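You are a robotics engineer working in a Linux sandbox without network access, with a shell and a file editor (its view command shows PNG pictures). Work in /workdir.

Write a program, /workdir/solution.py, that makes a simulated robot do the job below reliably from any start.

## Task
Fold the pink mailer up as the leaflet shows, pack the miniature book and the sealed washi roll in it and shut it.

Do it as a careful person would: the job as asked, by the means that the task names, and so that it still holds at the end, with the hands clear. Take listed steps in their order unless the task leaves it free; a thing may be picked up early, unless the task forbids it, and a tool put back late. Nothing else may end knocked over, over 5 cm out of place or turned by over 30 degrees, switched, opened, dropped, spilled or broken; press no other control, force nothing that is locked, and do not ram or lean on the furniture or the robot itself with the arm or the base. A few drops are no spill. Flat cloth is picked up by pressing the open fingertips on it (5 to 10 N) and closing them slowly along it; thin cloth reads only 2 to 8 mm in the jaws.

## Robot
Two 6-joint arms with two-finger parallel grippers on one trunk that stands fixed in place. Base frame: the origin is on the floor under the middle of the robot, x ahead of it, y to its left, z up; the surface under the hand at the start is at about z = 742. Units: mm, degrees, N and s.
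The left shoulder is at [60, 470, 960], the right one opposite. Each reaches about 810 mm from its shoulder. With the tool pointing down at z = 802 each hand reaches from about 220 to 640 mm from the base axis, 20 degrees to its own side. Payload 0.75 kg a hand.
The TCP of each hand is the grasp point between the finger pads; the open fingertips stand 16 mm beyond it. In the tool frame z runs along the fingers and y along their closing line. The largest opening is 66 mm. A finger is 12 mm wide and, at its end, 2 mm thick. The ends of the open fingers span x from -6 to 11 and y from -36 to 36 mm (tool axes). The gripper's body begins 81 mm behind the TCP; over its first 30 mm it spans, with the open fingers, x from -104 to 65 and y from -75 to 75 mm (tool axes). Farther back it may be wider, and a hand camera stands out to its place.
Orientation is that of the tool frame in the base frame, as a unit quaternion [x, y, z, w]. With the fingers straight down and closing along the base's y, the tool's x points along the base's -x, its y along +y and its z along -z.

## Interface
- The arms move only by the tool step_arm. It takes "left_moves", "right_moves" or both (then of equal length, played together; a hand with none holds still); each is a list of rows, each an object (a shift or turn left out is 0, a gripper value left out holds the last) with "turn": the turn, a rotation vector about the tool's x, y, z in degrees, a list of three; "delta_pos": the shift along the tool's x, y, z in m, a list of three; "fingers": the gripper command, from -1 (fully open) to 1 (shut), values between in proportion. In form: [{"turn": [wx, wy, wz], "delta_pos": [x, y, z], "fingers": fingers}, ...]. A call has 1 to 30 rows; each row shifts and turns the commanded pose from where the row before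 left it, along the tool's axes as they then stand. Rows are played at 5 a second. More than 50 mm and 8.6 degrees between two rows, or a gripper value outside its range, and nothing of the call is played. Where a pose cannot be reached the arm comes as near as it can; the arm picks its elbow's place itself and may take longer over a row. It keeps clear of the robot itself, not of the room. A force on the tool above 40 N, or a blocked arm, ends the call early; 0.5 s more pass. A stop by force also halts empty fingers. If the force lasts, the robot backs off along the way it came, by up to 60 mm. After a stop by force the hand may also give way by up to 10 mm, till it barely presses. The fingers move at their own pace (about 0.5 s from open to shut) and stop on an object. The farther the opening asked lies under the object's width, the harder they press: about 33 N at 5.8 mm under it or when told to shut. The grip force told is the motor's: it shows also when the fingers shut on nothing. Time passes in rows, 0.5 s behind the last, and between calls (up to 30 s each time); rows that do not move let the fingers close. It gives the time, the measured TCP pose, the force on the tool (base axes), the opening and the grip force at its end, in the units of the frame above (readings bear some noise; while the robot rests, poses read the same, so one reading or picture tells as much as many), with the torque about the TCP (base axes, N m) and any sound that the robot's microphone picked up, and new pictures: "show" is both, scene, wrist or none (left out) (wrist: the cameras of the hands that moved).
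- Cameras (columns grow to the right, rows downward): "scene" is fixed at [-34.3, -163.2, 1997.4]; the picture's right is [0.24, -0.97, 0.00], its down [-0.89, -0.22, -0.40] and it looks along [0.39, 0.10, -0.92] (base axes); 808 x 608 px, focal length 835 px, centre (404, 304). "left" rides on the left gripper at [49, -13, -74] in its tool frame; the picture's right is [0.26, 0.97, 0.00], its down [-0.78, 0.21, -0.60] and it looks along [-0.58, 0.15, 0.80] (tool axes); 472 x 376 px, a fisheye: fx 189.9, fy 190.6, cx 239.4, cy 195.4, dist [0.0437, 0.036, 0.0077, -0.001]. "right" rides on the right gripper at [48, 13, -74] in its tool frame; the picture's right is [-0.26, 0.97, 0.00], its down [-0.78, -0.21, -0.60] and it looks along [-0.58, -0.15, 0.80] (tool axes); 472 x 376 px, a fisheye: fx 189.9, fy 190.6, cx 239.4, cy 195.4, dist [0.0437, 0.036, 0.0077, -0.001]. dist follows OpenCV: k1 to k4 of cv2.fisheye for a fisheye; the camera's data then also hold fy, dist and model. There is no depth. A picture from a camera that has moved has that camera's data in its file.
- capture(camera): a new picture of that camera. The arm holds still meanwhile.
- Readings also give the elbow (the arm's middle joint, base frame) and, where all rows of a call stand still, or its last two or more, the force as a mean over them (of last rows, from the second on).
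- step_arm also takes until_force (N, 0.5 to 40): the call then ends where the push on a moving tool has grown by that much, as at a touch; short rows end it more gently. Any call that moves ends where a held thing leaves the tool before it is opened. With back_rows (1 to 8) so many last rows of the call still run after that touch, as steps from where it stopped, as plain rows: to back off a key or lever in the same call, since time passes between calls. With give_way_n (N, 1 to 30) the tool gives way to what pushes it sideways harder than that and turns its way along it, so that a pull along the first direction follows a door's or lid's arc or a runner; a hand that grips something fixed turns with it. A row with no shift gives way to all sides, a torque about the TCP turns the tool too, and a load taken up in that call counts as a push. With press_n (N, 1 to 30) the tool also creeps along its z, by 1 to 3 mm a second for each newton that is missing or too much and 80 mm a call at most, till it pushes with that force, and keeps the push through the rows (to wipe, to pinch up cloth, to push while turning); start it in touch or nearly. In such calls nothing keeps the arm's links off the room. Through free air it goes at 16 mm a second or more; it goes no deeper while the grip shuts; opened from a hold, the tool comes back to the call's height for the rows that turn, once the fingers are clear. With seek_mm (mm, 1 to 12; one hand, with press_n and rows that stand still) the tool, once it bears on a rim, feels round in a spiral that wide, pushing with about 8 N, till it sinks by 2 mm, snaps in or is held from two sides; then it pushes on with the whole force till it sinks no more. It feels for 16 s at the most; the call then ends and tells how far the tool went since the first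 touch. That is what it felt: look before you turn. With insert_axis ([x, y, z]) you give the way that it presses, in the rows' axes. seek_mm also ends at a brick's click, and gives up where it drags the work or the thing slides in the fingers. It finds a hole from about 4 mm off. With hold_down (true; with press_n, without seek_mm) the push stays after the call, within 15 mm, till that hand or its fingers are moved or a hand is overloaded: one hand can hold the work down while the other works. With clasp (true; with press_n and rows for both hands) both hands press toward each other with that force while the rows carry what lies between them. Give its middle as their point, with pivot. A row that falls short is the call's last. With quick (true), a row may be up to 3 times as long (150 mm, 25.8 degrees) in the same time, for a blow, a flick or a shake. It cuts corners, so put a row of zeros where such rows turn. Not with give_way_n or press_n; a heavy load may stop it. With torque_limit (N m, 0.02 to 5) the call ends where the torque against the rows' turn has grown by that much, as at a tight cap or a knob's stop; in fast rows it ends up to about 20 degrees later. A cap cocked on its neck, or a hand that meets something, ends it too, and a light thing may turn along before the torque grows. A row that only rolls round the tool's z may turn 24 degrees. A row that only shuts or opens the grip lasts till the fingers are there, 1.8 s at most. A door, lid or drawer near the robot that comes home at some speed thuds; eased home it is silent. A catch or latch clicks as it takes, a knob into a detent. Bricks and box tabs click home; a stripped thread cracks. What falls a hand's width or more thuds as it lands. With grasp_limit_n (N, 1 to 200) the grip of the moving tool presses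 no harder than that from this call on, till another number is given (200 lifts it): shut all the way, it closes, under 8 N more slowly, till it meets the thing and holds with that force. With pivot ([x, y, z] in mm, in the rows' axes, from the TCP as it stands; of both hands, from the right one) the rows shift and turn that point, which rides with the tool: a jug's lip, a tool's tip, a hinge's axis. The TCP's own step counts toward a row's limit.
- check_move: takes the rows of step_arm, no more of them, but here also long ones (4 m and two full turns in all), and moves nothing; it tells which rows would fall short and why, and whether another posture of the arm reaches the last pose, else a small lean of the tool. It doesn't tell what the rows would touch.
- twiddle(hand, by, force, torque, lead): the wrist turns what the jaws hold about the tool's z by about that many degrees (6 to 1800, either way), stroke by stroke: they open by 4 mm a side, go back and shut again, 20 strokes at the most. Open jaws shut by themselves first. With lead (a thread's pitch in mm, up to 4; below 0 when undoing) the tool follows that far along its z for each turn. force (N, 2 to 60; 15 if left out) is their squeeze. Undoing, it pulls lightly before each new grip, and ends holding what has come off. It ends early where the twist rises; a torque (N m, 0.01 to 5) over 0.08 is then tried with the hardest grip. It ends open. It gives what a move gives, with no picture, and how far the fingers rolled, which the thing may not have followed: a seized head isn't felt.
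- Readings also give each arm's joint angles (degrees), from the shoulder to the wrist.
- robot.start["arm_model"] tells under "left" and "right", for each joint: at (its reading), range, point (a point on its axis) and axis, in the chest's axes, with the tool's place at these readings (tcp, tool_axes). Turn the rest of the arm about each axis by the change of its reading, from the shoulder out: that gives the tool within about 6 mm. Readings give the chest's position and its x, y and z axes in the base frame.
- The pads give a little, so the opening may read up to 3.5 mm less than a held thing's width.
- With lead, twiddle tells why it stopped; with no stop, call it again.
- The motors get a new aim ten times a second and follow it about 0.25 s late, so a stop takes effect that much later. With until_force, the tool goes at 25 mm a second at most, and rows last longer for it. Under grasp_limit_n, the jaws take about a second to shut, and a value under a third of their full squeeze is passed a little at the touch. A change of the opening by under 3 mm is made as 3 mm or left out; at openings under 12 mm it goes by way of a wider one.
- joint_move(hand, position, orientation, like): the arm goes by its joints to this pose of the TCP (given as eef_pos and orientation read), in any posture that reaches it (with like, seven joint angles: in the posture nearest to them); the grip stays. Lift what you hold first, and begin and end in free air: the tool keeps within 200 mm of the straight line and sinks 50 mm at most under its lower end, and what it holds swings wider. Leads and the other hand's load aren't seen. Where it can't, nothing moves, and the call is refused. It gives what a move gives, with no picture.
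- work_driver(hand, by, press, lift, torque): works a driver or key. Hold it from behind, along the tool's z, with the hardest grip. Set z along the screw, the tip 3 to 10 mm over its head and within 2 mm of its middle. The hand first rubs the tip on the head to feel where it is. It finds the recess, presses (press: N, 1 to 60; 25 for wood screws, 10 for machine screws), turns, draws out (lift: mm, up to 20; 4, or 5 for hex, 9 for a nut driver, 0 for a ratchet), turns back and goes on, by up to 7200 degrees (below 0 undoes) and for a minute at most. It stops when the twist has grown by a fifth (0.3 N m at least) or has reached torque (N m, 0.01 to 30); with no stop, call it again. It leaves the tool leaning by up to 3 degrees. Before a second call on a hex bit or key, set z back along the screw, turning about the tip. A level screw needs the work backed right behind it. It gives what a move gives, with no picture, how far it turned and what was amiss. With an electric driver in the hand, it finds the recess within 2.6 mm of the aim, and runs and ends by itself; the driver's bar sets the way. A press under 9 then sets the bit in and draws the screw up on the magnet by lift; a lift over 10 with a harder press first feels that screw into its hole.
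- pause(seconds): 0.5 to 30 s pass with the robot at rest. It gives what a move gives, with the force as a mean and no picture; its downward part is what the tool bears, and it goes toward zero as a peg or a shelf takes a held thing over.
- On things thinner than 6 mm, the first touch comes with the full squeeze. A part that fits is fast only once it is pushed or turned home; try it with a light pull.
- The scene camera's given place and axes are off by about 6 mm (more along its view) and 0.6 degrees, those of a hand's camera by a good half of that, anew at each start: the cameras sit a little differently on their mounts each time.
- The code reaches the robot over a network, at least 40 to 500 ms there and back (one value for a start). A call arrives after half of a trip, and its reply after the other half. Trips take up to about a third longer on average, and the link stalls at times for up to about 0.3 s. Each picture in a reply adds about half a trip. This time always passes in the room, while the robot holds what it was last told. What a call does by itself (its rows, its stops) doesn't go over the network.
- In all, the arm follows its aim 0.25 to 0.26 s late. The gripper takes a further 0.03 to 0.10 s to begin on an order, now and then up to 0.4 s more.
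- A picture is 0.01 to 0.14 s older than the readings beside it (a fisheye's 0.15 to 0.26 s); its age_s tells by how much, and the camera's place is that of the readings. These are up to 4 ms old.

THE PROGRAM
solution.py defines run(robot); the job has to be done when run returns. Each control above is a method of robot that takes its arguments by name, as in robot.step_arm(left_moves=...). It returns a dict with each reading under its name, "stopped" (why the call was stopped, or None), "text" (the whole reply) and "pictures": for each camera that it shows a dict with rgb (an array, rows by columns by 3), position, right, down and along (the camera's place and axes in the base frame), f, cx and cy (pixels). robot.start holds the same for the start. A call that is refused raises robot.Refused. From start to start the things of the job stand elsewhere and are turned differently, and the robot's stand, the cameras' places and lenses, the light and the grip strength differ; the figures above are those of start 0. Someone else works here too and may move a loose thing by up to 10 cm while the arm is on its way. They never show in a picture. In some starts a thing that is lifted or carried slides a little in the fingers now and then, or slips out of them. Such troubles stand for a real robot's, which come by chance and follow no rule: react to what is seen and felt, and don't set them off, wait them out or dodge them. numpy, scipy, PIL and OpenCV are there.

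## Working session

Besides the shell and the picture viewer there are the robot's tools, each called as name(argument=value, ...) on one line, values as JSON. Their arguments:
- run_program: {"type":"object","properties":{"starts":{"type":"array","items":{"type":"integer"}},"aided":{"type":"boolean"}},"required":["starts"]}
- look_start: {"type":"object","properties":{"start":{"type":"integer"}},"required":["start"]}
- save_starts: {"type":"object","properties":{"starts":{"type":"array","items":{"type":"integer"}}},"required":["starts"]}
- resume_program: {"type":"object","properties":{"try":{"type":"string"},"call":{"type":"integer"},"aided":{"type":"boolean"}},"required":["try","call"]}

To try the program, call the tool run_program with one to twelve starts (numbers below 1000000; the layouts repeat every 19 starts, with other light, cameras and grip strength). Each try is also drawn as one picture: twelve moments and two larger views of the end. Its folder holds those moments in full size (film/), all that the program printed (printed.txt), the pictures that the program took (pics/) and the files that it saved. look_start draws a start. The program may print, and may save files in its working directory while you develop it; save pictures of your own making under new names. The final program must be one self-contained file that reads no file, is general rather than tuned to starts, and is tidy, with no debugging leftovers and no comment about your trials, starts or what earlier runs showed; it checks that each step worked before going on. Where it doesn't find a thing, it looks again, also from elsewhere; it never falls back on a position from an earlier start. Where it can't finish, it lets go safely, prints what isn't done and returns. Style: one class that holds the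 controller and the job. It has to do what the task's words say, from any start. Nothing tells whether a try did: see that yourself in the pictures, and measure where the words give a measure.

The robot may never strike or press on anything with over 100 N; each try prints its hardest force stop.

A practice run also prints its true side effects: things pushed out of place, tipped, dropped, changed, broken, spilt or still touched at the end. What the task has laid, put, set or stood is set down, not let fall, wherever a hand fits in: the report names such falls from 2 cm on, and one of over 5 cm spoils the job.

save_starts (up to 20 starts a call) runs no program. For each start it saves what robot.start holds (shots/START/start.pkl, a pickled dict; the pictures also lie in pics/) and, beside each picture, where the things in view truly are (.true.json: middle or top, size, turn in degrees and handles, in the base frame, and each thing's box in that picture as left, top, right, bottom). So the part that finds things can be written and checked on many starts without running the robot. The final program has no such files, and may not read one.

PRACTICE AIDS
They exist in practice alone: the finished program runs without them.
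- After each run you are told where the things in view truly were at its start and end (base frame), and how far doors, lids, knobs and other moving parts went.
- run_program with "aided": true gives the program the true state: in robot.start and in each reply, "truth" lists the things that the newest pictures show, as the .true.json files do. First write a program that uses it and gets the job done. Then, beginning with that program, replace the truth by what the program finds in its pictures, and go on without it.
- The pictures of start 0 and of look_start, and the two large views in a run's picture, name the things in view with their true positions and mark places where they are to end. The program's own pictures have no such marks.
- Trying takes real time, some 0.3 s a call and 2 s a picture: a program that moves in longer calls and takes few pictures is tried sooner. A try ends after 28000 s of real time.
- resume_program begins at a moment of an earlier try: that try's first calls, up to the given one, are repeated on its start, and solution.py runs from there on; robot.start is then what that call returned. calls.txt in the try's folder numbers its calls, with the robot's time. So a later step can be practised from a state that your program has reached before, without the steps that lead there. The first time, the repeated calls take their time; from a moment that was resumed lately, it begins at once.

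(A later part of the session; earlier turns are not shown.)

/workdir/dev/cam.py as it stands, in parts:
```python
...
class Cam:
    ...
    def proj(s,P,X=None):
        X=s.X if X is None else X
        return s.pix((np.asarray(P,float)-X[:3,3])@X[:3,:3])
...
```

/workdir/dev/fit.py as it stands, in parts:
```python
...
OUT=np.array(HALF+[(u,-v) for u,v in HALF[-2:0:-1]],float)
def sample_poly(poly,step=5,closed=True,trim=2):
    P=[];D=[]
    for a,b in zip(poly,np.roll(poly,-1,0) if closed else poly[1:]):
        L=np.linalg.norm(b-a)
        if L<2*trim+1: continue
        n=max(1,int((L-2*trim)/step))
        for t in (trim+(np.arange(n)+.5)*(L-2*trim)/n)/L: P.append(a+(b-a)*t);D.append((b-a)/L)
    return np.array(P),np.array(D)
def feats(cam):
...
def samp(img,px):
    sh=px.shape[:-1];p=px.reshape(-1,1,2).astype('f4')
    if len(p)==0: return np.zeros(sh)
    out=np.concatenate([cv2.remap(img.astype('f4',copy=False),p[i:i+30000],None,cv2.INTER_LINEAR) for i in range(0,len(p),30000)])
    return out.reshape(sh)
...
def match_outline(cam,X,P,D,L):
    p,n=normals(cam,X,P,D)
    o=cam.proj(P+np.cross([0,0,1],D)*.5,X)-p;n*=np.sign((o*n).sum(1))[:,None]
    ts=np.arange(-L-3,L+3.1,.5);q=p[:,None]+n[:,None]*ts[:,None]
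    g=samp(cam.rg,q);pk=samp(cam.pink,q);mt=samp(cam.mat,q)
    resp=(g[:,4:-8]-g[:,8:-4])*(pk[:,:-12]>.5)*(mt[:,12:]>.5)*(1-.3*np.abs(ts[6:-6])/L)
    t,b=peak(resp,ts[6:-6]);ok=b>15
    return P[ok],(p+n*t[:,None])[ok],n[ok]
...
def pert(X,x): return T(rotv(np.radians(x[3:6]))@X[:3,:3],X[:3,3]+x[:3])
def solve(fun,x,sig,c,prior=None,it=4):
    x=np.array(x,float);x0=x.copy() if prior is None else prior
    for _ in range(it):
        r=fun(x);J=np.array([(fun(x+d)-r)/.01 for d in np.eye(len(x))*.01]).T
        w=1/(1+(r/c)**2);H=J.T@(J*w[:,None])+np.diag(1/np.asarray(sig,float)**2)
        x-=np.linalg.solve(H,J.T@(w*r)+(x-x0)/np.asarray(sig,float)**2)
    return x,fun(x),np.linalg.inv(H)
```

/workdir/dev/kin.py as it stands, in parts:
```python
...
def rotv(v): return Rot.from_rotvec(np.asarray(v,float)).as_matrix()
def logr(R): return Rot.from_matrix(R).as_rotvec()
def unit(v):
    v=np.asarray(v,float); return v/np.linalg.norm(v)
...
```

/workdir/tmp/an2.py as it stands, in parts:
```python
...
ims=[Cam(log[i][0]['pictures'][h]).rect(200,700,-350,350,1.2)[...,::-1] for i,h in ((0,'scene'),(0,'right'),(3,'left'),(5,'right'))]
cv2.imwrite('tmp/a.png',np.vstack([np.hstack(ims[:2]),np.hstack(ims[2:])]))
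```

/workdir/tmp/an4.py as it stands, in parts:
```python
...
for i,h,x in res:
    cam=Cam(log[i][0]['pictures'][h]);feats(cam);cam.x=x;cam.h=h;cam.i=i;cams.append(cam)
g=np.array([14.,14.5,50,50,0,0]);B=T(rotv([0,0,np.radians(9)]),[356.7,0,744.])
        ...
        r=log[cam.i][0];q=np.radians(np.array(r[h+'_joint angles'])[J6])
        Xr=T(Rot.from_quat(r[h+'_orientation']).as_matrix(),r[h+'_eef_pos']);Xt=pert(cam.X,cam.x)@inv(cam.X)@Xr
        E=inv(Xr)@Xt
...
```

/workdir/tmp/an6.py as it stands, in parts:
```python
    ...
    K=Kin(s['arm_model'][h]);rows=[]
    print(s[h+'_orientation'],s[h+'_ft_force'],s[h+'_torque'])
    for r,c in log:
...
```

```bash
cd /workdir; cat > tmp/an7.py <<'E'
import sys;sys.path.insert(0,'dev')
from fit import *
import pickle
np.set_printoptions(precision=2,suppress=True,linewidth=200)
s,log=pickle.load(open('runs/004_start9/log.pkl','rb'))
for h in ('left','right'):
    K=Kin(s['arm_model'][h]);E=[];S=[];Q=[];st=np.zeros(6);qp=K.q0;cp=log[0][1][h];F=[]
    for r,c,t in log[:40]:
        q=np.radians(np.array(r[h+'_joint angles'])[J6])
        w=logr(cp[:3,:3].T@c[h][:3,:3])
        for a in np.linspace(0,1,12)[1:]:
            qc,_=K.ik(T(cp[:3,:3]@rotv(w*a),cp[:3,3]*(1-a)+a*c[h][:3,3]),qp)
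            st=np.clip(st+np.degrees(qc-qp)/[.3,.6,.35,.3,.2,.4],-1,1);qp=qc
        cp=c[h];E.append(np.degrees(q-qc));S.append(st);Q.append(q)
    E=np.array(E);S=np.array(S);slow=np.array([t=='slow' for r,c,t in log[:40]])
    for j in range(6):
        A=np.c_[np.ones(40),S[:,j]];x=np.linalg.lstsq(A[slow],E[slow,j],rcond=None)[0]
        print(h,j,x,'res slow',np.std((E[:,j]-A@x)[slow]).round(2),'fast',np.std((E[:,j]-A@x)[~slow]).round(2))
    print(np.c_[E,S][:15])
E
python3 tmp/an7.py
```

```text
left 0 [ 0.01 -0.18] res slow 0.07 fast 0.09
left 1 [ 0.98 -0.73] res slow 0.17 fast 0.14
left 2 [ 0.37 -0.34] res slow 0.15 fast 0.26
left 3 [ 0.03 -0.17] res slow 0.2 fast 0.2
left 4 [ 0.11 -0.13] res slow 0.21 fast 0.18
left 5 [ 0.03 -0.16] res slow 0.23 fast 0.2
[[-0.16  0.31  0.68  0.01  0.13  0.13  1.    1.    1.    1.   -1.   -1.  ]
 [-0.34  0.35  0.07  0.42  0.01 -0.73  1.    1.    1.   -1.   -1.    1.  ]
 [ 0.01  1.66 -0.01 -0.09 -0.05  0.05  1.   -1.    1.    1.   -1.    1.  ]
 [ 0.14  0.53  0.46  0.12  0.05 -0.09 -1.    0.89 -1.   -1.    1.   -0.17]
 [ 0.18  0.27  0.73 -0.14 -0.24  0.39 -1.    1.   -1.    1.    1.   -1.  ]
 [-0.2   1.4  -0.16  0.    0.21  0.08  1.   -1.    1.   -1.    1.    1.  ]
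 [-0.05  1.37 -0.04 -0.17 -0.09  0.06  1.   -1.    1.   -1.    1.    0.79]
 [ 0.22  0.1   0.81 -0.17  0.16 -0.04 -1.    1.   -1.    1.   -1.   -1.  ]
 [-0.23  0.31 -0.    0.25  0.21 -0.4   1.    1.    1.   -1.   -1.    1.  ]
 [ 0.24  0.22  0.72 -0.19 -0.25  0.35 -1.    1.   -1.    1.    1.   -1.  ]
 [ 0.15  0.35  0.73  0.12 -0.01 -0.08 -1.    1.   -1.   -1.    1.    1.  ]
 [ 0.14  1.63 -0.05  0.06  0.38  0.11 -1.   -1.    1.    1.   -1.   -1.  ]
 [-0.18  0.16  1.01  0.11 -0.39  0.03  1.    1.   -1.   -1.    1.    1.  ]
 [-0.02  0.85 -0.01 -0.2   0.3   0.11  1.   -0.15  1.    1.   -1.    1.  ]
 [-0.15  2.05  0.47 -0.01  0.14 -0.14  1.   -1.   -1.   -1.    1.    1.  ]]
right 0 [ 0.13 -0.13] res slow 0.09 fast 0.16
right 1 [ 1.   -0.65] res slow 0.21 fast 0.45
right 2 [ 0.22 -0.4 ] res slow 0.21 fast 0.33
right 3 [-0.27 -0.2 ] res slow 0.29 fast 0.22
right 4 [ 0.15 -0.17] res slow 0.21 fast 0.21
right 5 [ 0.39 -0.18] res slow 0.31 fast 0.29
[[-0.1   0.29  0.68 -0.34  0.27  0.05 -1.   -1.    1.    1.   -1.   -1.  ]
 [ 0.09  0.6   0.59 -0.06 -0.25 -0.23 -1.   -1.    1.    1.    1.   -1.  ]
 [ 0.21  0.32  0.65 -0.65  0.57  0.64 -1.    1.   -1.    1.   -1.   -1.  ]
 [-0.1   1.86 -0.01  0.2   0.22 -0.45  1.   -1.    1.   -1.   -1.    1.  ]
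 [ 0.19  1.87  0.85 -0.03  0.21  0.13  0.04 -1.   -1.   -1.   -1.    1.  ]
 [ 0.08  1.77 -0.19 -0.17 -0.07  0.18 -1.   -1.    1.    1.    1.   -1.  ]
 [-0.14  1.78 -0.2  -0.15  0.39  0.04  0.06 -1.    1.   -1.   -1.    1.  ]
 [ 0.28  0.26  0.76 -0.37 -0.07  0.33 -1.    1.   -1.   -0.87  1.    1.  ]
 [ 0.14  1.71 -0.05 -0.31  0.03  0.51  1.   -1.    1.   -1.   -1.   -0.68]
 [ 0.41  0.23 -0.13 -0.62  0.19  0.59 -1.    1.    1.    1.   -1.   -1.  ]
 [ 0.01  1.44  0.26 -0.06 -0.31 -0.26  1.   -1.    1.   -1.   -1.    1.  ]
 [ 0.23  1.02 -0.27 -1.18  0.3   1.04 -1.   -0.31  1.    1.   -1.   -1.  ]
 [-0.02  0.27  0.82 -0.11 -0.46 -0.    1.    1.   -1.   -1.    1.    1.  ]
 [ 0.11  1.53  0.36 -1.22  0.12  0.99  1.   -1.   -0.55  1.    1.    1.  ]
 [-0.01  0.32  0.15 -0.56  0.21  0.65  1.    1.   -0.22 -1.   -1.    1.  ]]
```

```bash
cd /workdir; cat > tmp/an8.py <<'E'
import sys;sys.path.insert(0,'dev')
from fit import *
import pickle
np.set_printoptions(precision=2,suppress=True,linewidth=200)
s,log=pickle.load(open('runs/004_start9/log.pkl','rb'))
K={h:Kin(s['arm_model'][h]) for h in ('left','right')}
P0,D0=sample_poly(OUT);P0=np.c_[P0,0*P0[:,0]];D0=np.c_[D0,0*D0[:,0]]
IX={'scene':3,'left':9,'right':21}
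def boxT(x): return T(rotv([0,0,np.radians(x[2])]),[x[0],x[1],744.5])
def toolT(x,h,r):
    q=np.radians(np.array(r[h+'_joint angles'])[J6]);Xr=T(Rot.from_quat(r[h+'_orientation']).as_matrix(),r[h+'_eef_pos'])
    return K[h].fk(q+np.radians(x[IX[h]:IX[h]+6]))@inv(K[h].fk(q))@Xr,Xr
def camT(x,h,r,cam):
    i=IX[h]
    if h=='scene': return pert(cam.X,x[i:i+6])
    Xt,Xr=toolT(x,h,r);return Xt@pert(inv(Xr)@cam.X,x[i+6:i+12])
x=np.zeros(33);x[:3]=368,77,-12
C=np.diag(np.r_[.3,.3,.3,[6]*3,[.6]*3,([.4,.4,.6,2,2,2]+[2.5]*3+[.35]*3)*2]**2)
views=[]
for r,c,t in log:
    for h,pc in r.get('pictures',{}).items():
        cam=Cam(pc);feats(cam);cam.r=r;cam.h=h;cam.t=t;views.append(cam)
        y=x.copy();Ci=np.linalg.inv(C)
        for L in ((16,10,5,3,2) if len(views)<6 else (5,3,2)):
            Q,px,n=match_outline(cam,inv(boxT(y))@camT(y,h,r,cam),P0,D0,L)
            f=lambda y:((cam.proj(Q,inv(boxT(y))@camT(y,h,r,cam))-px)*n).sum(1)
            e=f(y);J=np.array([(f(y+d)-e)/.01 for d in np.eye(33)*.01]).T
            for k in range(3):
                w=1/(1+((e+(J@dy if k else 0))/(L/4))**2)/.7**2;H=Ci+J.T@(J*w[:,None]);dy=-np.linalg.solve(H,J.T@(w*e)+Ci@(y-x))
            y=y+dy
        x=y;C=np.linalg.inv(H);print(h[0],len(e),np.median(np.abs(e)).round(2),end='; ')
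print();print(x[:9],x[9:21],x[21:],np.sqrt(np.diag(C))[9:21],sep='\n')
out=[]
for cam in views:
    out.append(dict(pc=cam.r['pictures'][cam.h],h=cam.h,t=cam.t,X=camT(x,cam.h,cam.r,cam),R=toolT(x,'right',cam.r)[0],L=toolT(x,'left',cam.r)[0],B=boxT(x),op=(cam.r['left_opening'],cam.r['right_opening'])))
pickle.dump(out,open('tmp/views9.pkl','wb'))
ims=[]
for v in [v for v in out if v['t']=='carve' and v['h']=='left']:
    cam=Cam(v['pc']);Xc=inv(v['R'])@v['X']
    d=unit(-Xc[:3,3]*[1,1,0]);side=np.cross([0,0,1],d)
    zz,ss=np.mgrid[-70:25:.3,-48:48:.3];P=ss[...,None]*side+zz[...,None]*[0,0,1.]
    m=cam.proj(P,Xc).astype('f4');im=cv2.remap((255*(cam.rgb/255.)**.6).astype('u1'),m[...,0],m[...,1],cv2.INTER_CUBIC)[...,::-1].copy()
    for z in range(-60,21,20): cv2.line(im,(0,int((z+70)/.3)),(320,int((z+70)/.3)),(0,255,255),1)
    cv2.line(im,(160,0),(160,320),(0,255,255),1)
    cv2.putText(im,str(np.round(side[:2],2)),(0,310),0,.5,(255,0,0),2);ims.append(im)
ims+=[ims[0]*0]
cv2.imwrite('tmp/a.png',np.vstack([np.hstack(ims[i*5:i*5+5]) for i in range(3)]))
E
python3 tmp/an8.py
```

```text
s 201 0.09; r 139 0.14; l 192 0.09; r 174 0.14; l 146 0.12; r 169 0.15; l 92 0.19; r 28 0.13; l 70 0.45; r 27 0.19; l 129 0.24; r 173 0.18; l 118 0.23; r 73 0.45; l 112 0.22; r 52 0.19; l 115 0.22; s 192 0.08; r 60 1.08; l 144 0.17; s 202 0.08; r 69 0.57; l 144 0.14; s 190 0.09; r 76 0.34; l 136 0.17; s 206 0.1; r 102 1.17; l 147 0.18; s 193 0.09; r 96 1.08; l 134 0.14; s 198 0.09; r 67 1.65; l 147 0.2; s 192 0.09; r 65 1.75; l 136 0.18; s 192 0.09; r 64 1.36; l 137 0.16; s 199 0.1; r 83 1.75; l 82 0.19; s 194 0.09; r 138 1.13; l 132 0.23; s 204 0.09; r 122 0.49; l 95 0.23; s 189 0.1; r 95 0.23; l 135 0.14; s 202 0.1; r 73 0.56; l 138 0.15; s 190 0.1; r 62 0.69; l 137 0.17; 
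[367.97  74.99 -11.67 -18.44  -1.91   7.61  -0.16  -0.79   0.17]
[-0.92 -0.05 -0.12  3.79 -0.35  1.65 -2.26  1.79  1.16  0.27 -0.3  -0.14]
[-0.98  0.13 -0.    1.01  1.72 -2.57 -1.57  5.58 -2.49  0.2   0.13 -0.15]
[0.02 0.05 0.05 0.02 0.03 0.34 0.13 0.3  0.21 0.03 0.03 0.34]
```

View /workdir/tmp/a.png

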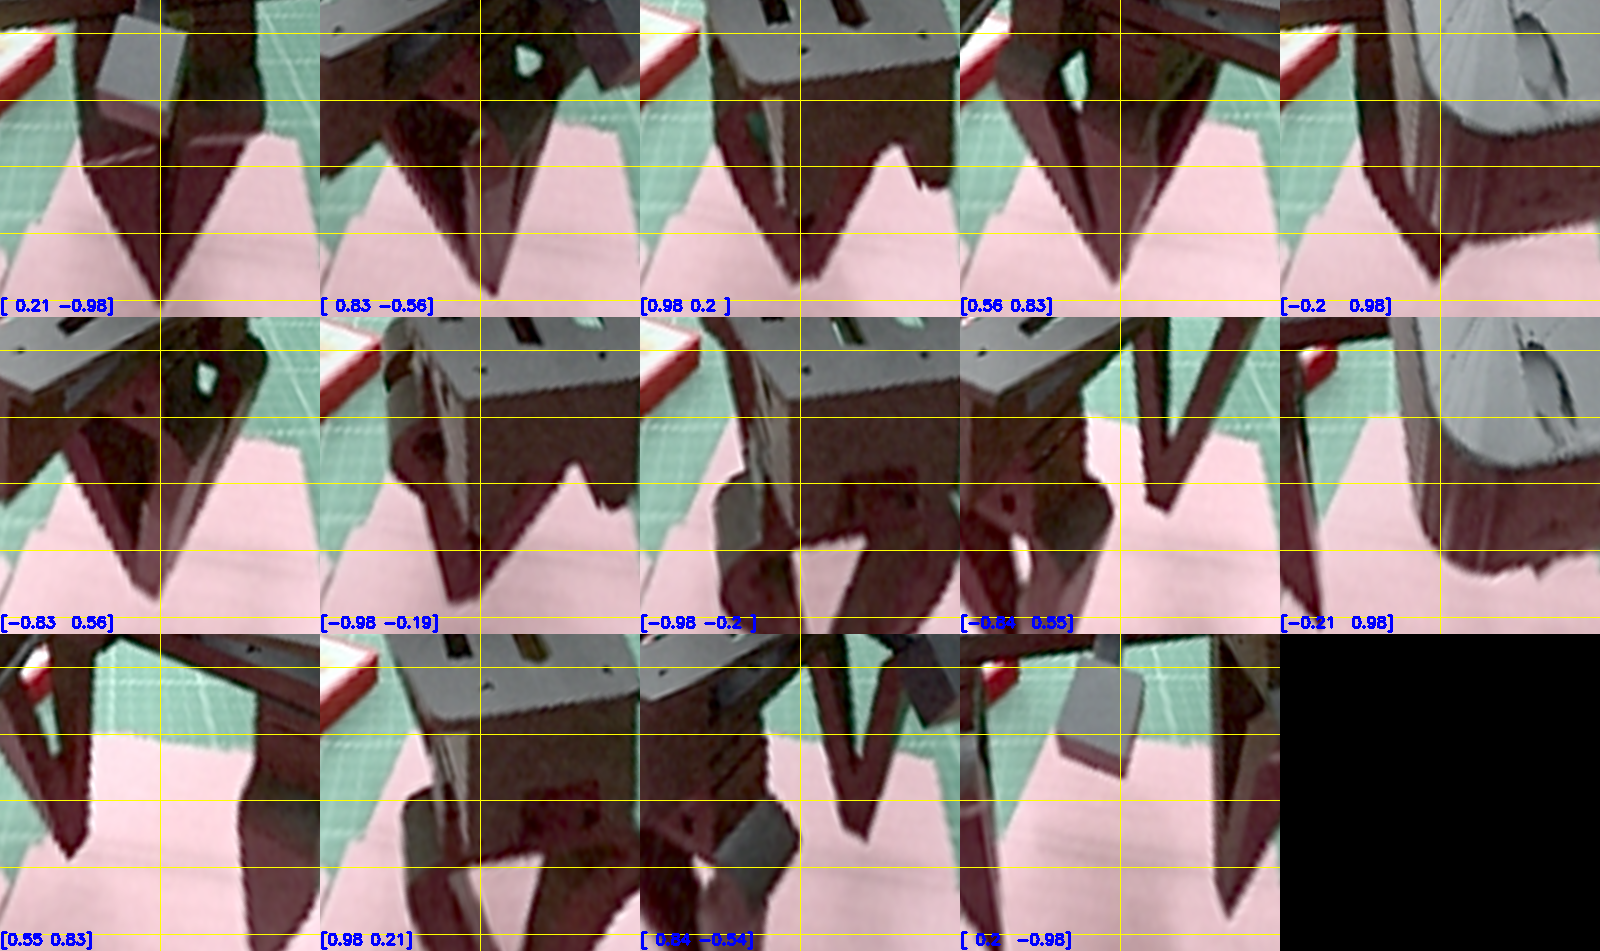

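```bash
cd /workdir; cat > tmp/an9.py <<'E'
import sys;sys.path.insert(0,'dev')
from fit import *
import pickle
V=pickle.load(open('tmp/views9.pkl','rb'))
xs=np.arange(-130,90,1.5);ys=np.arange(-100,100,1.5);zs=np.arange(-200,26,1.5)
G=np.stack(np.meshgrid(xs,ys,zs,indexing='ij'),-1).reshape(-1,3).astype('f4')
rows=[]
for name,sel in (('shut',lambda o:o<5),('open',lambda o:o>60)):
    keep=np.arange(len(G))
    for v in V:
        if v['t']!='carve' or v['h']=='right' or not sel(v['op'][1]): continue
        cam=Cam(v['pc']);feats(cam)
        free=(((cam.red<-.1)&(cam.lum>45))|((cam.red>.04)&(cam.lum>95))).astype('u1')
        if v['h']=='scene': free=cv2.erode(free,np.ones((2,2),'u1'))
        keep=keep[samp(free,cam.proj(G[keep],inv(v['R'])@v['X']))<.5]
    occ=np.zeros(len(G),bool);occ[keep]=1;occ=occ.reshape(len(xs),len(ys),len(zs))
    np.save(f'tmp/occ_{name}.npy',occ)
    ims=[]
    for ax,cs in ((1,xs),(0,ys)):
        a=occ.sum(ax).T;im=cv2.cvtColor(cv2.resize(np.where(a>0,np.clip(200-a*3,0,255),255).astype('u1'),None,fx=3,fy=3,interpolation=0),8)
        for z in range(-200,21,20): cv2.line(im,(0,(z+200)*2),(999,(z+200)*2),(0,160,255));cv2.putText(im,str(z),(0,(z+200)*2),0,.4,(255,0,0))
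        for c in range(-120,100,20): k=int((c-cs[0])*2);cv2.line(im,(k,0),(k,999),(0,160,255));cv2.putText(im,str(c),(k,445),0,.35,(255,0,0))
        ims.append(im)
    rows.append(np.hstack(ims))
    if name=='shut':
      for k in range(len(zs)-1,60,-4):
        i,j=np.nonzero(occ[:,:,k])
        if len(i): print(zs[k],xs[i].min(),xs[i].max(),ys[j].min(),ys[j].max(),end=' | ')
cv2.imwrite('tmp/a.png',np.vstack(rows))
E
python3 tmp/an9.py
```

```text
13.0 0.5 5.0 -2.5 -1.0 | 7.0 -2.5 8.0 -5.5 2.0 | 1.0 -4.0 9.5 -11.5 5.0 | -5.0 -7.0 12.5 -13.0 6.5 | -11.0 -10.0 14.0 -17.5 11.0 | -17.0 -13.0 17.0 -20.5 14.0 | -23.0 -16.0 18.5 -22.0 17.0 | -29.0 -19.0 21.5 -29.5 20.0 | -35.0 -32.5 24.5 -28.0 23.0 | -41.0 -28.0 26.0 -29.5 47.0 | -47.0 -28.0 41.0 -40.0 44.0 | -53.0 -34.0 38.0 -46.0 48.5 | -59.0 -34.0 32.0 -52.0 48.5 | -65.0 -35.5 41.0 -70.0 66.5 | -71.0 -34.0 53.0 -73.0 71.0 | -77.0 -35.5 57.5 -73.0 74.0 | -83.0 -85.0 62.0 -74.5 74.0 | -89.0 -95.5 60.5 -74.5 74.0 | -95.0 -103.0 56.0 -74.5 75.5 | -101.0 -107.5 53.0 -74.5 75.5 | -107.0 -112.0 51.5 -74.5 75.5 | 
```

View /workdir/tmp/a.png

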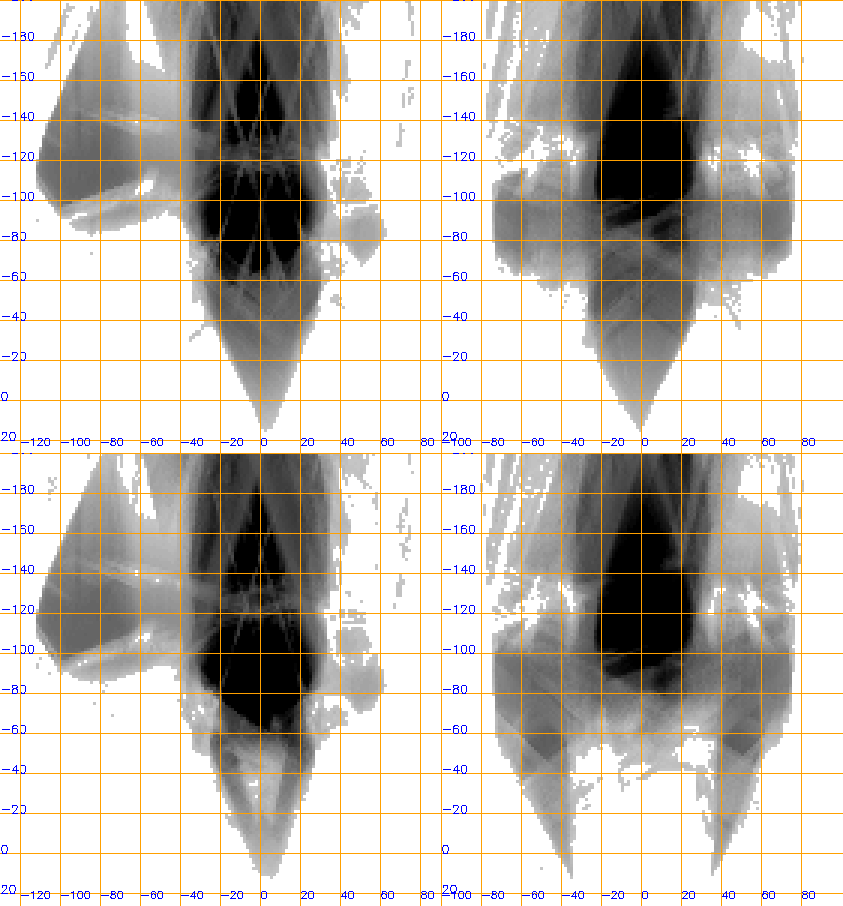

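```bash
cd /workdir
cat > dev/core.py <<'E'
import numpy as np, cv2
from scipy.spatial.transform import Rotation

HANDS = ('left', 'right')
SIDE = {'left': 1, 'right': -1}
JOINTS = [0, 1, 3, 4, 5, 6]
TABLE = 742.0
CARD = 2.6
TIP = np.array([2.5, 0.0, 16.0])
UP = np.array([0.0, 0.0, 1.0])


def unit(v):
    v = np.asarray(v, float)
    return v / np.linalg.norm(v)


def turn(vector):
    """Rotation matrix of a rotation vector in degrees."""
    return cv2.Rodrigues(np.radians(np.asarray(vector, float)))[0]


def angles_of(matrix):
    """Rotation vector of a rotation matrix, in degrees."""
    return Rotation.from_matrix(matrix).as_rotvec(degrees=True)


def frame(axes=np.eye(3), origin=(0, 0, 0)):
    pose = np.eye(4)
    pose[:3, :3], pose[:3, 3] = axes, origin
    return pose


def inverse(pose):
    return frame(pose[:3, :3].T, -pose[:3, :3].T @ pose[:3, 3])


def carry(pose, points):
    return np.asarray(points, float) @ pose[:3, :3].T + pose[:3, 3]


def nudge(pose, by):
    """The pose shifted by by[:3] and turned about its own origin by by[3:]."""
    return frame(turn(by[3:6]) @ pose[:3, :3], pose[:3, 3] + by[:3])


def gap(pose, origin):
    """The six numbers that nudge origin onto pose."""
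    return np.r_[pose[:3, 3] - origin[:3, 3], angles_of(pose[:3, :3] @ origin[:3, :3].T)]


def aim(point, along, camera_side, at=TIP):
    """Tool pose with the tool's point `at` on `point` and the fingers pointing `along`."""
    z = unit(along)
    x = unit(np.asarray(camera_side, float) - z * np.dot(camera_side, z))
    axes = np.array([x, np.cross(z, x), z]).T
    return frame(axes, np.asarray(point, float) - axes @ at)


def sample(image, pixels):
    flat = pixels.reshape(-1, 1, 2).astype(np.float32)
    parts = [cv2.remap(image, flat[i:i + 30000], None, cv2.INTER_LINEAR) for i in range(0, len(flat), 30000)]
    return np.concatenate(parts).reshape(pixels.shape[:-1] + image.shape[2:]) if parts else np.zeros(pixels.shape[:-1] + image.shape[2:])


def lens(picture, points):
    """Pixels of points given in the camera's own axes."""
    focal = np.array([picture['f'], picture.get('fy', picture['f'])])
    centre = np.array([picture['cx'], picture['cy']]) - 0.5
    if picture.get('model') != 'fisheye':
        return points[..., :2] / np.maximum(points[..., 2:], 1) * focal + centre
    radius = np.hypot(points[..., 0], points[..., 1]) + 1e-9
    angle = np.arctan2(radius, points[..., 2])
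    bent = angle * np.polyval(np.r_[np.array(picture['dist'])[::-1], 1], np.minimum(angle ** 2, 2.5))
    return points[..., :2] * (bent / radius)[..., None] * focal + centre


HALF = [(-102.5,0),(-104,5.5),(-107.5,8.8),(-112.5,10),(-112.5,85),(-111,85),(-110,110),(-96,135),(-59,135),(-56,132),(-56,88),(-53,88),(-53,147),(-50,147),(-47,211),
      (47,211),(50,147),(53,147),(53,88),(56,88),(56,132),(59,135),(96,135),(110,110),(111,85),(114,80),(117,88),(124,100),(134,111),(161,127),(195,127),(212,77),(217,77),(218,73),(251,73),(261,70.5),(269,63),(271.5,53),(271.5,0)]
OUTLINE = np.array(HALF + [(u, -v) for u, v in HALF[-2:0:-1]], float)
SLOT = {'scene': 3, 'left': 9, 'right': 21}


def along_edges(polygon, step=5.0, trim=2.0):
    points, ways = [], []
    for a, b in zip(polygon, np.roll(polygon, -1, 0)):
        length = np.linalg.norm(b - a)
        if length > 2 * trim + 1:
            count = max(1, int((length - 2 * trim) / step))
            for t in trim + (np.arange(count) + 0.5) * (length - 2 * trim) / count:
                points.append(np.r_[a + (b - a) * t / length, 0])
                ways.append(np.r_[(b - a) / length, 0])
    return np.array(points), np.array(ways)


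class Core:
    def __init__(self, robot):
        self.robot = robot
        self.now = robot.start
        self.chain = {}
        chest = np.round(robot.start['chest position'])
        for hand in HANDS:
            model = robot.start['arm_model'][hand]
            self.chain[hand] = dict(
                zero=np.array(model['at'])[JOINTS], limits=np.array(model['range'])[JOINTS],
                points=np.array(model['point'])[JOINTS] + chest,
                axes=np.array([unit(a) for a in np.array(model['axis'])[JOINTS]]),
                tool=frame(Rotation.from_matrix(np.array(model['tool_axes']).T).as_matrix(), np.array(model['tcp']) + chest))
        self.state = np.zeros(33)
        self.spread = np.diag(np.r_[40, 40, 5, [6] * 3, [0.6] * 3, ([0.6, 0.4, 0.6, 2, 2, 2] + [2.5] * 3 + [0.35] * 3) * 2] ** 2)
        self.command, self.goal, self.plan, self.drift = {}, {}, {}, {}
        self.lag = {h: np.r_[np.zeros(6), 0.9, 0.3, 0.2, 0.65, 0.37, 0.2, 0.15, 0.2] for h in HANDS}
        self.lag_spread = {h: np.diag(np.r_[[0.1] * 6, 0.5, 0.3, 0.07, 0.15, 0.1, 0.07, 0.07, 0.07] ** 2) for h in HANDS}
        self.grip = {h: -1.0 for h in HANDS}

    # ---- kinematics
    def forward(self, hand, joints):
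        """Tool pose, its Jacobian (mm and degrees per degree) and the joints' places."""
        chain = self.chain[hand]
        pose, axes, points = np.eye(4), [], []
        for axis, point, angle in zip(chain['axes'], chain['points'], joints - chain['zero']):
            axes.append(pose[:3, :3] @ axis)
            points.append(carry(pose, point))
            spin = turn(axis * angle)
            pose = pose @ frame(spin, point - spin @ point)
        pose = pose @ chain['tool']
        axes, points = np.array(axes), np.array(points)
        return pose, np.vstack([np.radians(np.cross(axes, pose[:3, 3] - points)).T, axes.T]), points

    def solve(self, hand, target, joints):
        """Joint angles near the given ones that bring the tool to the target, and what is missing."""
        weight = np.array([1, 1, 1, 3, 3, 3.0])
        limits = self.chain[hand]['limits']
        for _ in range(50):
            pose, jacobian, _ = self.forward(hand, joints)
            miss = gap(target, pose) * weight
            if np.abs(miss).max() < 0.02:
                break
            jacobian = jacobian * weight[:, None]
            step = np.linalg.solve(jacobian.T @ jacobian + 0.01 * np.eye(6), jacobian.T @ miss)
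            joints = np.clip(joints + step / max(1, np.abs(step).max() / 20), limits[:, 0], limits[:, 1])
        return joints, np.abs(miss).max()

    def offsets(self, hand, state=None):
        return (self.state if state is None else state)[SLOT[hand]:SLOT[hand] + 6]

    def read_joints(self, hand, reply=None):
        return np.array((reply or self.now)[hand + '_joint angles'])[JOINTS]

    def read_pose(self, hand, reply=None):
        reply = reply or self.now
        return frame(Rotation.from_quat(reply[hand + '_orientation']).as_matrix(), reply[hand + '_eef_pos'])

    def true_pose(self, hand, state=None, reply=None):
        joints = self.read_joints(hand, reply)
        fix = self.forward(hand, joints + self.offsets(hand, state))[0] @ inverse(self.forward(hand, joints)[0])
        return fix @ self.read_pose(hand, reply)

    def box(self, state=None):
        state = self.state if state is None else state
        return frame(turn([0, 0, state[2]]), [state[0], state[1], TABLE])

    def tip(self, hand, at=TIP):
        return carry(inverse(self.box()) @ self.true_pose(hand), at)

    # ---- motion
    def lag_terms(self, hand, joints, drift):
        pose, jacobian, points = self.forward(hand, joints)
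        load = [np.linalg.norm((points[4] + points[2] - 2 * points[1])[:2]) / 720, np.linalg.norm((points[4] - points[2])[:2]) / 320]
        terms = np.hstack([np.eye(6), np.eye(6)[:, 1:3] * load, -np.diag(drift)])
        return pose, jacobian, terms

    def anchor(self, hand, target):
        """Go by the joints to a pose in free air; this also fixes the commanded pose."""
        like = [SIDE[hand] * 0 + 30, 10, 0, 95, 0, 75, 30]
        before = self.read_joints(hand)
        self.now = self.robot.joint_move(hand=hand, position=target[:3, 3].tolist(), like=like,
                                         orientation=Rotation.from_matrix(target[:3, :3]).as_quat().tolist())
        self.command[hand] = target
        self.plan[hand] = self.read_joints(hand)
        self.drift[hand] = np.clip((self.plan[hand] - before) / 2, -1, 1)
        self.goal[hand] = self.true_pose(hand)

    def row(self, hand, goal, grip):
        joints, miss = self.solve(hand, goal, self.plan[hand] + self.offsets(hand))
        if miss > 2:
            print('OUT OF REACH', hand, goal[:3, 3].round(), round(miss, 1), joints.round())
        joints = joints - self.offsets(hand)
        self.drift[hand] = np.clip(self.drift[hand] + (joints - self.plan[hand]) / 0.1, -1, 1)
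        self.plan[hand], self.goal[hand] = joints, goal
        pose, jacobian, terms = self.lag_terms(hand, joints, self.drift[hand])
        command = nudge(pose, -jacobian @ terms @ self.lag[hand])
        step = inverse(self.command[hand]) @ command
        self.command[hand] = command
        return {'delta_pos': (step[:3, 3] / 1000).tolist(), 'turn': angles_of(step[:3, :3]).tolist(), 'fingers': float(grip)}

    def move(self, speed=25.0, rest=0, free=False, show='none', grip=None, **ways):
        """Lead the hands through their waypoints (tool poses in the box's frame), speed in mm a row."""
        box = self.box()
        ways = {h: [box @ w for w in (way if isinstance(way, list) else [way])] for h, way in ways.items()}
        rows = {h: [] for h in ways}
        for hand in ways:
            if grip is not None:
                self.grip[hand] = grip[hand] if isinstance(grip, dict) else grip
        for leg in range(max(map(len, ways.values()))):
            tips = {h: self.goal[h] @ frame(origin=TIP) for h in ways}
            spans = {h: gap(way[min(leg, len(way) - 1)] @ frame(origin=TIP), tips[h]) for h, way in ways.items()}
            count = max(max(np.linalg.norm(s[:3]) / speed, np.linalg.norm(s[3:]) / min(6.0, 1.5 + speed / 4)) for s in spans.values())
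            count = max(1, int(np.ceil(count - 1e-6)))
            for k in range(1, count + 1):
                for hand in ways:
                    rows[hand].append(self.row(hand, nudge(tips[hand], spans[hand] * k / count) @ frame(origin=-TIP), self.grip[hand]))
        for hand in ways:
            rows[hand] += [{'fingers': float(self.grip[hand])}] * rest
        total = len(next(iter(rows.values())))
        for first in range(0, total, 30):
            last = first + 30 >= total
            self.now = self.robot.step_arm(show=show if last else 'none', **{h + '_moves': r[first:first + 30] for h, r in rows.items()})
            if self.now['stopped']:
                print('STOPPED', self.now['stopped'])
                raise RuntimeError(self.now['stopped'])
        if free:
            for hand in ways:
                self.learn_lag(hand)

    def learn_lag(self, hand):
        _, jacobian, terms = self.lag_terms(hand, self.plan[hand], self.drift[hand])
        sees = jacobian @ terms
        miss = gap(self.read_pose(hand), self.command[hand]) - sees @ self.lag[hand]
        spread = self.lag_spread[hand] + np.diag(np.r_[[0.03] * 6, np.zeros(8)] ** 2)
        noise = jacobian @ jacobian.T * 0.15 ** 2 + np.diag([0.3] * 3 + [0.1] * 3) ** 2
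        gain = spread @ sees.T @ np.linalg.inv(sees @ spread @ sees.T + noise)
        self.lag[hand] = self.lag[hand] + gain @ miss
        self.lag_spread[hand] = spread - gain @ sees @ spread

    # ---- vision
    def view(self, name, reply=None):
        picture = dict((reply or self.robot.capture(camera=name))['pictures'][name])
        rgb = picture['rgb'].astype(np.float32)
        light = rgb.mean(2)
        red = cv2.GaussianBlur((rgb[..., 0] - rgb[..., 1]) / (3 * light + 30), (0, 0), 1.5)
        light = cv2.GaussianBlur(light, (0, 0), 1.0)
        axes = Rotation.from_matrix(np.array([picture[k] for k in ('right', 'down', 'along')]).T).as_matrix()
        picture.update(name=name, reply=self.now, given=frame(axes, picture['position']), contrast=rgb[..., 0] - rgb[..., 1],
                       pink=((red > 0.05) & (light > 70)).astype(np.float32),
                       mat=((red < -0.06) & (light > 25)).astype(np.float32))
        return picture

    def camera(self, view, state=None):
        state = self.state if state is None else state
        name, slot = view['name'], SLOT[view['name']]
        if name == 'scene':
            return nudge(view['given'], state[slot:slot + 6])
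        mount = nudge(inverse(self.read_pose(name, view['reply'])) @ view['given'], state[slot + 6:slot + 12])
        return self.true_pose(name, state, view['reply']) @ mount

    def project(self, view, points, state=None):
        return lens(view, carry(inverse(self.camera(view, state)), points))

    def find_blank(self, view):
        cell = 4.0
        xs, ys = np.arange(-50, 900, cell), np.arange(-650, 650, cell)
        pixels = self.project(view, np.stack(np.broadcast_arrays(xs[:, None], ys[None], TABLE), -1))
        chart = sample(view['pink'], pixels) - sample(view['mat'], pixels)
        best = (-1e9,)
        for yaw in range(-60, 61, 2):
            shape = np.zeros((161, 161), np.uint8)
            corners = OUTLINE @ turn([0, 0, yaw])[:2, :2].T / cell + 80
            cv2.fillPoly(shape, [np.round(corners[:, ::-1] * 16).astype(np.int32)], 1, shift=4)
            mask = 2.0 * shape - cv2.dilate(shape, np.ones((9, 9), np.uint8))
            score = cv2.matchTemplate(chart, mask.astype(np.float32), cv2.TM_CCORR) / np.abs(mask).sum()
            i, j = np.unravel_index(score.argmax(), score.shape)
            best = max(best, (score[i, j], xs[i + 80], ys[j + 80], yaw))
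        return best

    def fit_blank(self, view, windows):
        points, ways = along_edges(OUTLINE)
        points = points + [0, 0, CARD]
        prior, state, known = self.state, self.state.copy(), np.linalg.inv(self.spread)
        for window in windows:
            place = lambda p, s: self.project(view, carry(self.box(s), p), s)
            pixels = place(points, state)
            tangent = place(points + ways * 0.5, state) - pixels
            normal = tangent[:, ::-1] * [1, -1] / (np.linalg.norm(tangent, axis=1, keepdims=True) + 1e-9)
            normal *= np.sign(((place(points + np.cross(UP, ways) * 0.5, state) - pixels) * normal).sum(1))[:, None]
            steps = np.arange(-window - 3, window + 3.1, 0.5)
            line = pixels[:, None] + normal[:, None] * steps[:, None]
            contrast, pink, mat = (sample(view[k], line) for k in ('contrast', 'pink', 'mat'))
            steps = steps[6:-6]
            strength = (contrast[:, 4:-8] - contrast[:, 8:-4]) * (pink[:, :-12] > 0.5) * (mat[:, 12:] > 0.5) * (1 - 0.3 * np.abs(steps) / window)
            index = np.clip(strength.argmax(1), 1, len(steps) - 2)
            a, b, c = (strength[np.arange(len(index)), index + k] for k in (-1, 0, 1))
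            shift = steps[index] + 0.5 * np.clip((a - c) / (2 * (a - 2 * b + c) - 1e-9), -0.5, 0.5)
            seen = b > 15
            found = (pixels + normal * shift[:, None])[seen]
            miss = lambda s: ((place(points[seen], s) - found) * normal[seen]).sum(1)
            error = miss(state)
            slope = np.array([(miss(state + d) - error) / 0.01 for d in np.eye(len(state)) * 0.01]).T
            step = np.zeros(len(state))
            for _ in range(3):
                weight = 1 / (1 + ((error + slope @ step) / (window / 4)) ** 2) / 1.5 ** 2
                info = known + slope.T @ (slope * weight[:, None])
                step = -np.linalg.solve(info, slope.T @ (weight * error) + known @ (state - prior))
            state = state + step
        self.state, self.spread = state, np.linalg.inv(info)
        return seen.sum(), np.median(np.abs(error + slope @ step))

    def calibrate(self):
        for hand in HANDS:
            self.anchor(hand, aim([330, 420 * SIDE[hand], 960], -UP, [-1, 0, 0]))
        scene = self.view('scene')
        score, *self.state[:3] = self.find_blank(scene)
        print('blank', round(float(score), 2), self.state[:3], self.fit_blank(scene, (6, 3, 2)))
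        stations = [((60, 150, 170), (0.1, -0.3), (0, -1)), ((130, 130, 100), (0, 0), (1, -0.6)), ((60, 130, 90), (0.1, -0.7), (0.6, -1)),
                    ((-30, 120, 90), (0.6, -0.2), (-1, 0.3)), ((20, 140, 100), (-0.2, -0.1), (-1, -0.7)), ((90, 120, 130), (0.3, -0.4), (-1, -0.2))]
        for k, (place, lean, side) in enumerate(stations):
            ways = {}
            for hand in HANDS:
                m = np.array([1, SIDE[hand], 1])
                back = self.box()[:3, :3].T
                ways[hand] = aim(m * place, back @ (m * [*lean, -1]), back @ (m * [*side, 0]))
            self.move(rest=2, free=True, show='wrist', grip=-1, **ways)
            for hand in HANDS:
                miss = gap(self.true_pose(hand), self.goal[hand])[:3].round(1)
                print(hand, miss, self.fit_blank(self.view(hand, self.now), (24, 12, 6, 3, 2) if k < 2 else (8, 4, 2)))
        print(self.state.round(2))
E
cat > dev/harness.py <<'E'
import pickle,os,glob,numpy as np
np.set_printoptions(precision=1,suppress=True,linewidth=200)
class Wrap:
    def __init__(s,r,n=0): s.r=r;s.start=r.start;s.Refused=r.Refused;s.n=n;s.truth={}
    def __getattr__(s,k):
        f=getattr(s.r,k)
        def g(**a):
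            s.n+=1;o=f(**a)
            for t in o.get('truth',None) or []: s.truth[t['name']]=dict(t,n=s.n)
            return o
        return g
def mark(j,name):
    r=j.robot;j.now=r.pause(seconds=.5)
    d={k:v for k,v in j.__dict__.items() if k not in('robot','now')}
    key=f"{j.now['clock']}_{j.now['left_eef_pos']}_{j.now['right_eef_pos']}".replace(' ','')
    os.makedirs('/workdir/marks',exist_ok=True)
    pickle.dump((name,r.n,d),open(f'/workdir/marks/{key}.pkl','wb'));print('MARK',name,'call',r.n)
def begin(cls,robot):
    s=robot.start
    if s['clock']==0: return cls(Wrap(robot)),None
    key=f"{s['clock']}_{s['left_eef_pos']}_{s['right_eef_pos']}".replace(' ','')
    name,n,d=pickle.load(open(f'/workdir/marks/{key}.pkl','rb'))
    j=cls.__new__(cls);j.__dict__.update(d);j.robot=Wrap(robot,n);j.now=s
    return j,name
def truth(j,label='',cam='scene'):
    if cam: j.robot.capture(camera=cam)
    t={k:v for k,v in j.robot.truth.items() if v['n']>=j.robot.n-(0 if cam else 1)}
    ab=lambda n:n.replace('pink mailer ','').replace('left ','L').replace('right ','R').replace(' wall','').replace(' ','')
    m=t.get('pink mailer',{})
    print(f'[{j.robot.n}]',label,m.get('centre'),m.get('yaw'),m.get('tilt'),' '.join(f"{ab(k)}={v['now']:.0f}" for k,v in sorted(t.items()) if 'now' in v and abs(v['now'])>.6))
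def st(j,label=''):
    B=j.box()[:3,:3]
    print(f'  ({j.robot.n})',label,*[f"{h[0]} {j.tip(h)} F{B.T@j.now[h+'_ft_force']}" for h in('left','right')],[l for l in j.now['text'].split('\n') if 'sound' in l or 'heard' in l] or '')
E
cat > solution.py <<'E'
import sys; sys.path.insert(0,'/workdir/dev')
from core import *
from harness import *
def run(robot):
    j,at=begin(Core,robot)
    if at is None:
        j.calibrate(); mark(j,'cal')
    # hold with right, scoop the left side panel with left
    j.move(free=True,grip=1,right=aim([0,-40,40],[0,.35,-1],[-1,0,0]),left=aim([0,225,40],[0,-.9,-1],[-1,0,0]));st(j,'pre')
    for z in (10,6,4,2,0,-2,-4,-6):
        j.move(speed=4,right=aim([0,-40,z],[0,.35,-1],[-1,0,0]),left=aim([0,222,max(z-2,-3)],[0,-.9,-1],[-1,0,0]));st(j,z)
    mark(j,'down')
    for v,z in ((218,-2),(214,-2),(211,-2),(208,-2),(205,-2),(203,0),(201,4),(198,10),(190,20)):
        j.move(speed=2,left=aim([0,v,z],[0,-.9,-1],[-1,0,0]));st(j,(v,z))
        if v<210: truth(j,cam='left')
E
```

```text
(no output)
```

run_program(starts=[10], aided=true)

```text
start 10: the program crashed; ended at 34 s after 12 calls; force stops 1, the hardest at 141 N; side effects: tee pile is still touched; picture: runs/005_start10/film.png
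truly, at the start (base frame, mm): pink mailer middle [316.0, 61.0, 743.0], turned -92.0 degrees; miniature book middle [476.0, -193.0, 751.0], turned 166.0 degrees; pink mailer inside top [320.0, 61.0, 745.0], turned -92.0 degrees; sealed washi roll middle [553.0, 236.0, 750.0], turned -68.0 degrees; pink mailer left inner wall middle [322.0, 244.0, 743.0], turned to 0.0 degrees (shut 90.0, open 0.0); pink mailer left wall top middle [321.0, 212.0, 743.0], turned to 0.0 degrees (shut 90.0, open 0.0); pink mailer left back ear middle [402.0, 167.0, 743.0], turned to 0.0 degrees (shut 90.0, open 0.0); pink mailer left outer wall middle [320.0, 179.0, 743.0], turned to -0.0 degrees (shut 90.0, open 0.0); folded blue t-shirt middle [369.0, 420.0, 773.0], turned -89.0 degrees; pink mailer left lid wing middle [485.0, 154.0, 743.0], turned to 0.0 degrees (shut 90.0, open 0.0); pink mailer left front ear middle [238.0, 172.0, 743.0], turned to -0.0 degrees (shut 90.0, open 0.0); folded blue t-shirt middle [379.0, 424.0, 752.0], turned -91.0 degrees; pink mailer right wall top middle [311.0, -90.0, 743.0], turned to 0.0 degrees (shut 90.0, open 0.0); pink mailer right inner wall middle [310.0, -122.0, 743.0], turned to 0.0 degrees (shut 90.0, open 0.0); pink mailer right outer wall middle [312.0, -57.0, 743.0], turned to -0.0 degrees (shut 90.0, open 0.0); pink mailer right back ear middle [395.0, -50.0, 743.0], turned to 0.0 degrees (shut 90.0, open 0.0)
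truly, at the end (base frame, mm): pink mailer middle [316.0, 61.0, 743.0], turned -92.0 degrees; miniature book middle [476.0, -193.0, 751.0], turned 166.0 degrees; pink mailer inside top [320.0, 61.0, 745.0], turned -92.0 degrees; sealed washi roll middle [553.0, 236.0, 750.0], turned -68.0 degrees; pink mailer left inner wall middle [322.0, 244.0, 743.0], turned to 0.0 degrees (shut 90.0, open 0.0); pink mailer right outer wall middle [312.0, -57.0, 743.0], turned to -0.0 degrees (shut 90.0, open 0.0); pink mailer left wall top middle [321.0, 212.0, 743.0], turned to 0.0 degrees (shut 90.0, open 0.0); pink mailer back wall middle [400.0, 59.0, 743.0], turned to -0.0 degrees (shut 90.0, open 0.0); pink mailer front wall middle [233.0, 64.0, 743.0], turned to 0.0 degrees (shut 90.0, open 0.0); pink mailer right back ear middle [395.0, -50.0, 743.0], turned to 0.0 degrees (shut 90.0, open 0.0); pink mailer right wall top middle [311.0, -90.0, 743.0], turned to 0.0 degrees (shut 90.0, open 0.0); pink mailer right front ear middle [231.0, -45.0, 743.0], turned to -0.0 degrees (shut 90.0, open 0.0); pink mailer left outer wall middle [320.0, 179.0, 743.0], turned to -0.0 degrees (shut 90.0, open 0.0); folded blue t-shirt middle [369.0, 420.0, 771.0], turned -89.0 degrees; pink mailer right inner wall middle [310.0, -122.0, 743.0], turned to 0.0 degrees (shut 90.0, open 0.0); folded blue t-shirt middle [379.0, 424.0, 752.0], turned -91.0 degrees
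truly, parts that move: pink mailer left inner wall turns from 90 (shut) to 0 (open) degrees: 0 at the start, 0 to 0 on the way, 0 at the end; pink mailer left wall top turns from 90 (shut) to 0 (open) degrees: 0 at the start, 0 to 0 on the way, 0 at the end; pink mailer left back ear turns from 90 (shut) to 0 (open) degrees: 0 at the start, 0 to 0 on the way, 0 at the end; pink mailer left outer wall turns from 90 (shut) to 0 (open) degrees: -0 at the start, -0 to -0 on the way, -0 at the end; pink mailer left lid wing turns from 90 (shut) to 0 (open) degrees: 0 at the start, 0 to 0 on the way, 0 at the end; pink mailer left front ear turns from 90 (shut) to 0 (open) degrees: -0 at the start, -0 to -0 on the way, -0 at the end; pink mailer right wall top turns from 90 (shut) to 0 (open) degrees: 0 at the start, 0 to 0 on the way, 0 at the end; pink mailer right inner wall turns from 90 (shut) to 0 (open) degrees: 0 at the start, 0 to 0 on the way, 0 at the end
 30.  86.   0.  63. 175.]
OUT OF REACH right [440. -78. 864.] 43.6 [ 46.  43.  61.  -0.  74. 175.]
OUT OF REACH left [453. 186. 858.] 29.6 [ 36.  33.  82.   0.  66. 175.]
OUT OF REACH right [446. -77. 858.] 58.5 [ 45.  46.  56.   0.  77. 175.]
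left [0.7 0.2 0.7] (np.int64(118), np.float64(0.27735046353843584))
right [ 1.6 -1.1  2.5] (np.int64(98), np.float64(0.1252836708099262))
OUT OF REACH left [444. 187. 857.] 14.9 [ 35.  29.  88.   3.  59. 175.]
OUT OF REACH right [437. -78. 857.] 47.3 [ 45.  41.  66.   2.  69. 175.]
OUT OF REACH right [427. -80. 855.] 33.9 [ 45.  37.  74.   5.  61. 175.]
OUT OF REACH right [418. -81. 853.] 17.8 [ 45.  34.  81.   8.  53. 175.]
left [1.  0.8 0.5] (np.int64(170), np.float64(0.23338449458061467))
right [ 0.8 -0.1 -3.6] (np.int64(174), np.float64(0.2192774924494565))
left [-0.4 -0.2 -1.8] (np.int64(137), np.float64(0.133666816728637))
right [-2.2 -0.7  0.5] (np.int64(139), np.float64(0.2182759065077191))
left [-0.1  0.7  0.2] (np.int64(77), np.float64(0.18472317228424734))
right [-0.2 -0.8  0.3] (np.int64(70), np.float64(0.3509148005559828))
left [-1.1  0.3 -1.3] (np.int64(128), np.float64(0.09595241872404284))
right [ 0.3  0.  -0.9] (np.int64(124), np.float64(0.1403456091515587))
[317.3  56.5  -2.8  -0.3  -2.6   0.5  -0.5  -0.3  -1.8  -0.2  -0.4   0.3   3.3  -2.4   2.1   2.7  -1.5  -4.4   0.1   0.2  -0.   -0.7  -0.1  -0.4  -0.8   4.    5.5  -2.5  -5.5   6.1   0.2   0.2   0.2]
MARK cal call 10
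  (11) pre l [  2.1 227.   39.5] F[ 1.1 -1.2  1.6] r [ -0.7 -39.6  39.5] F[-3.1 -5.6  1.2] 
STOPPED stopped in row 9 (left hand): the force on the tool passed its limit at 141 N (the readings are from after the stop); the commanded pose is now the measured one
Traceback (most recent call last):
  File "solution.py", line 11, in run
    j.move(speed=4,right=aim([0,-40,z],[0,.35,-1],[-1,0,0]),left=aim([0,222,max(z-2,-3)],[0,-.9,-1],[-1,0,0]));st(j,z)
    ~~~~~~^^^^^^^^^^^^^^^^^^^^^^^^^^^^^^^^^^^^^^^^^^^^^^^^^^^^^^^^^^^^^^^^^^^^^^^^^^^^^^^^^^^^^^^^^^^^^^^^^^^^
  File "/workdir/dev/core.py", line 221, in move
    raise RuntimeError(self.now['stopped'])
RuntimeError: stopped in row 9 (left hand): the force on the tool passed its limit at 141 N (the readings are from after the stop); the commanded pose is now the measured one
```

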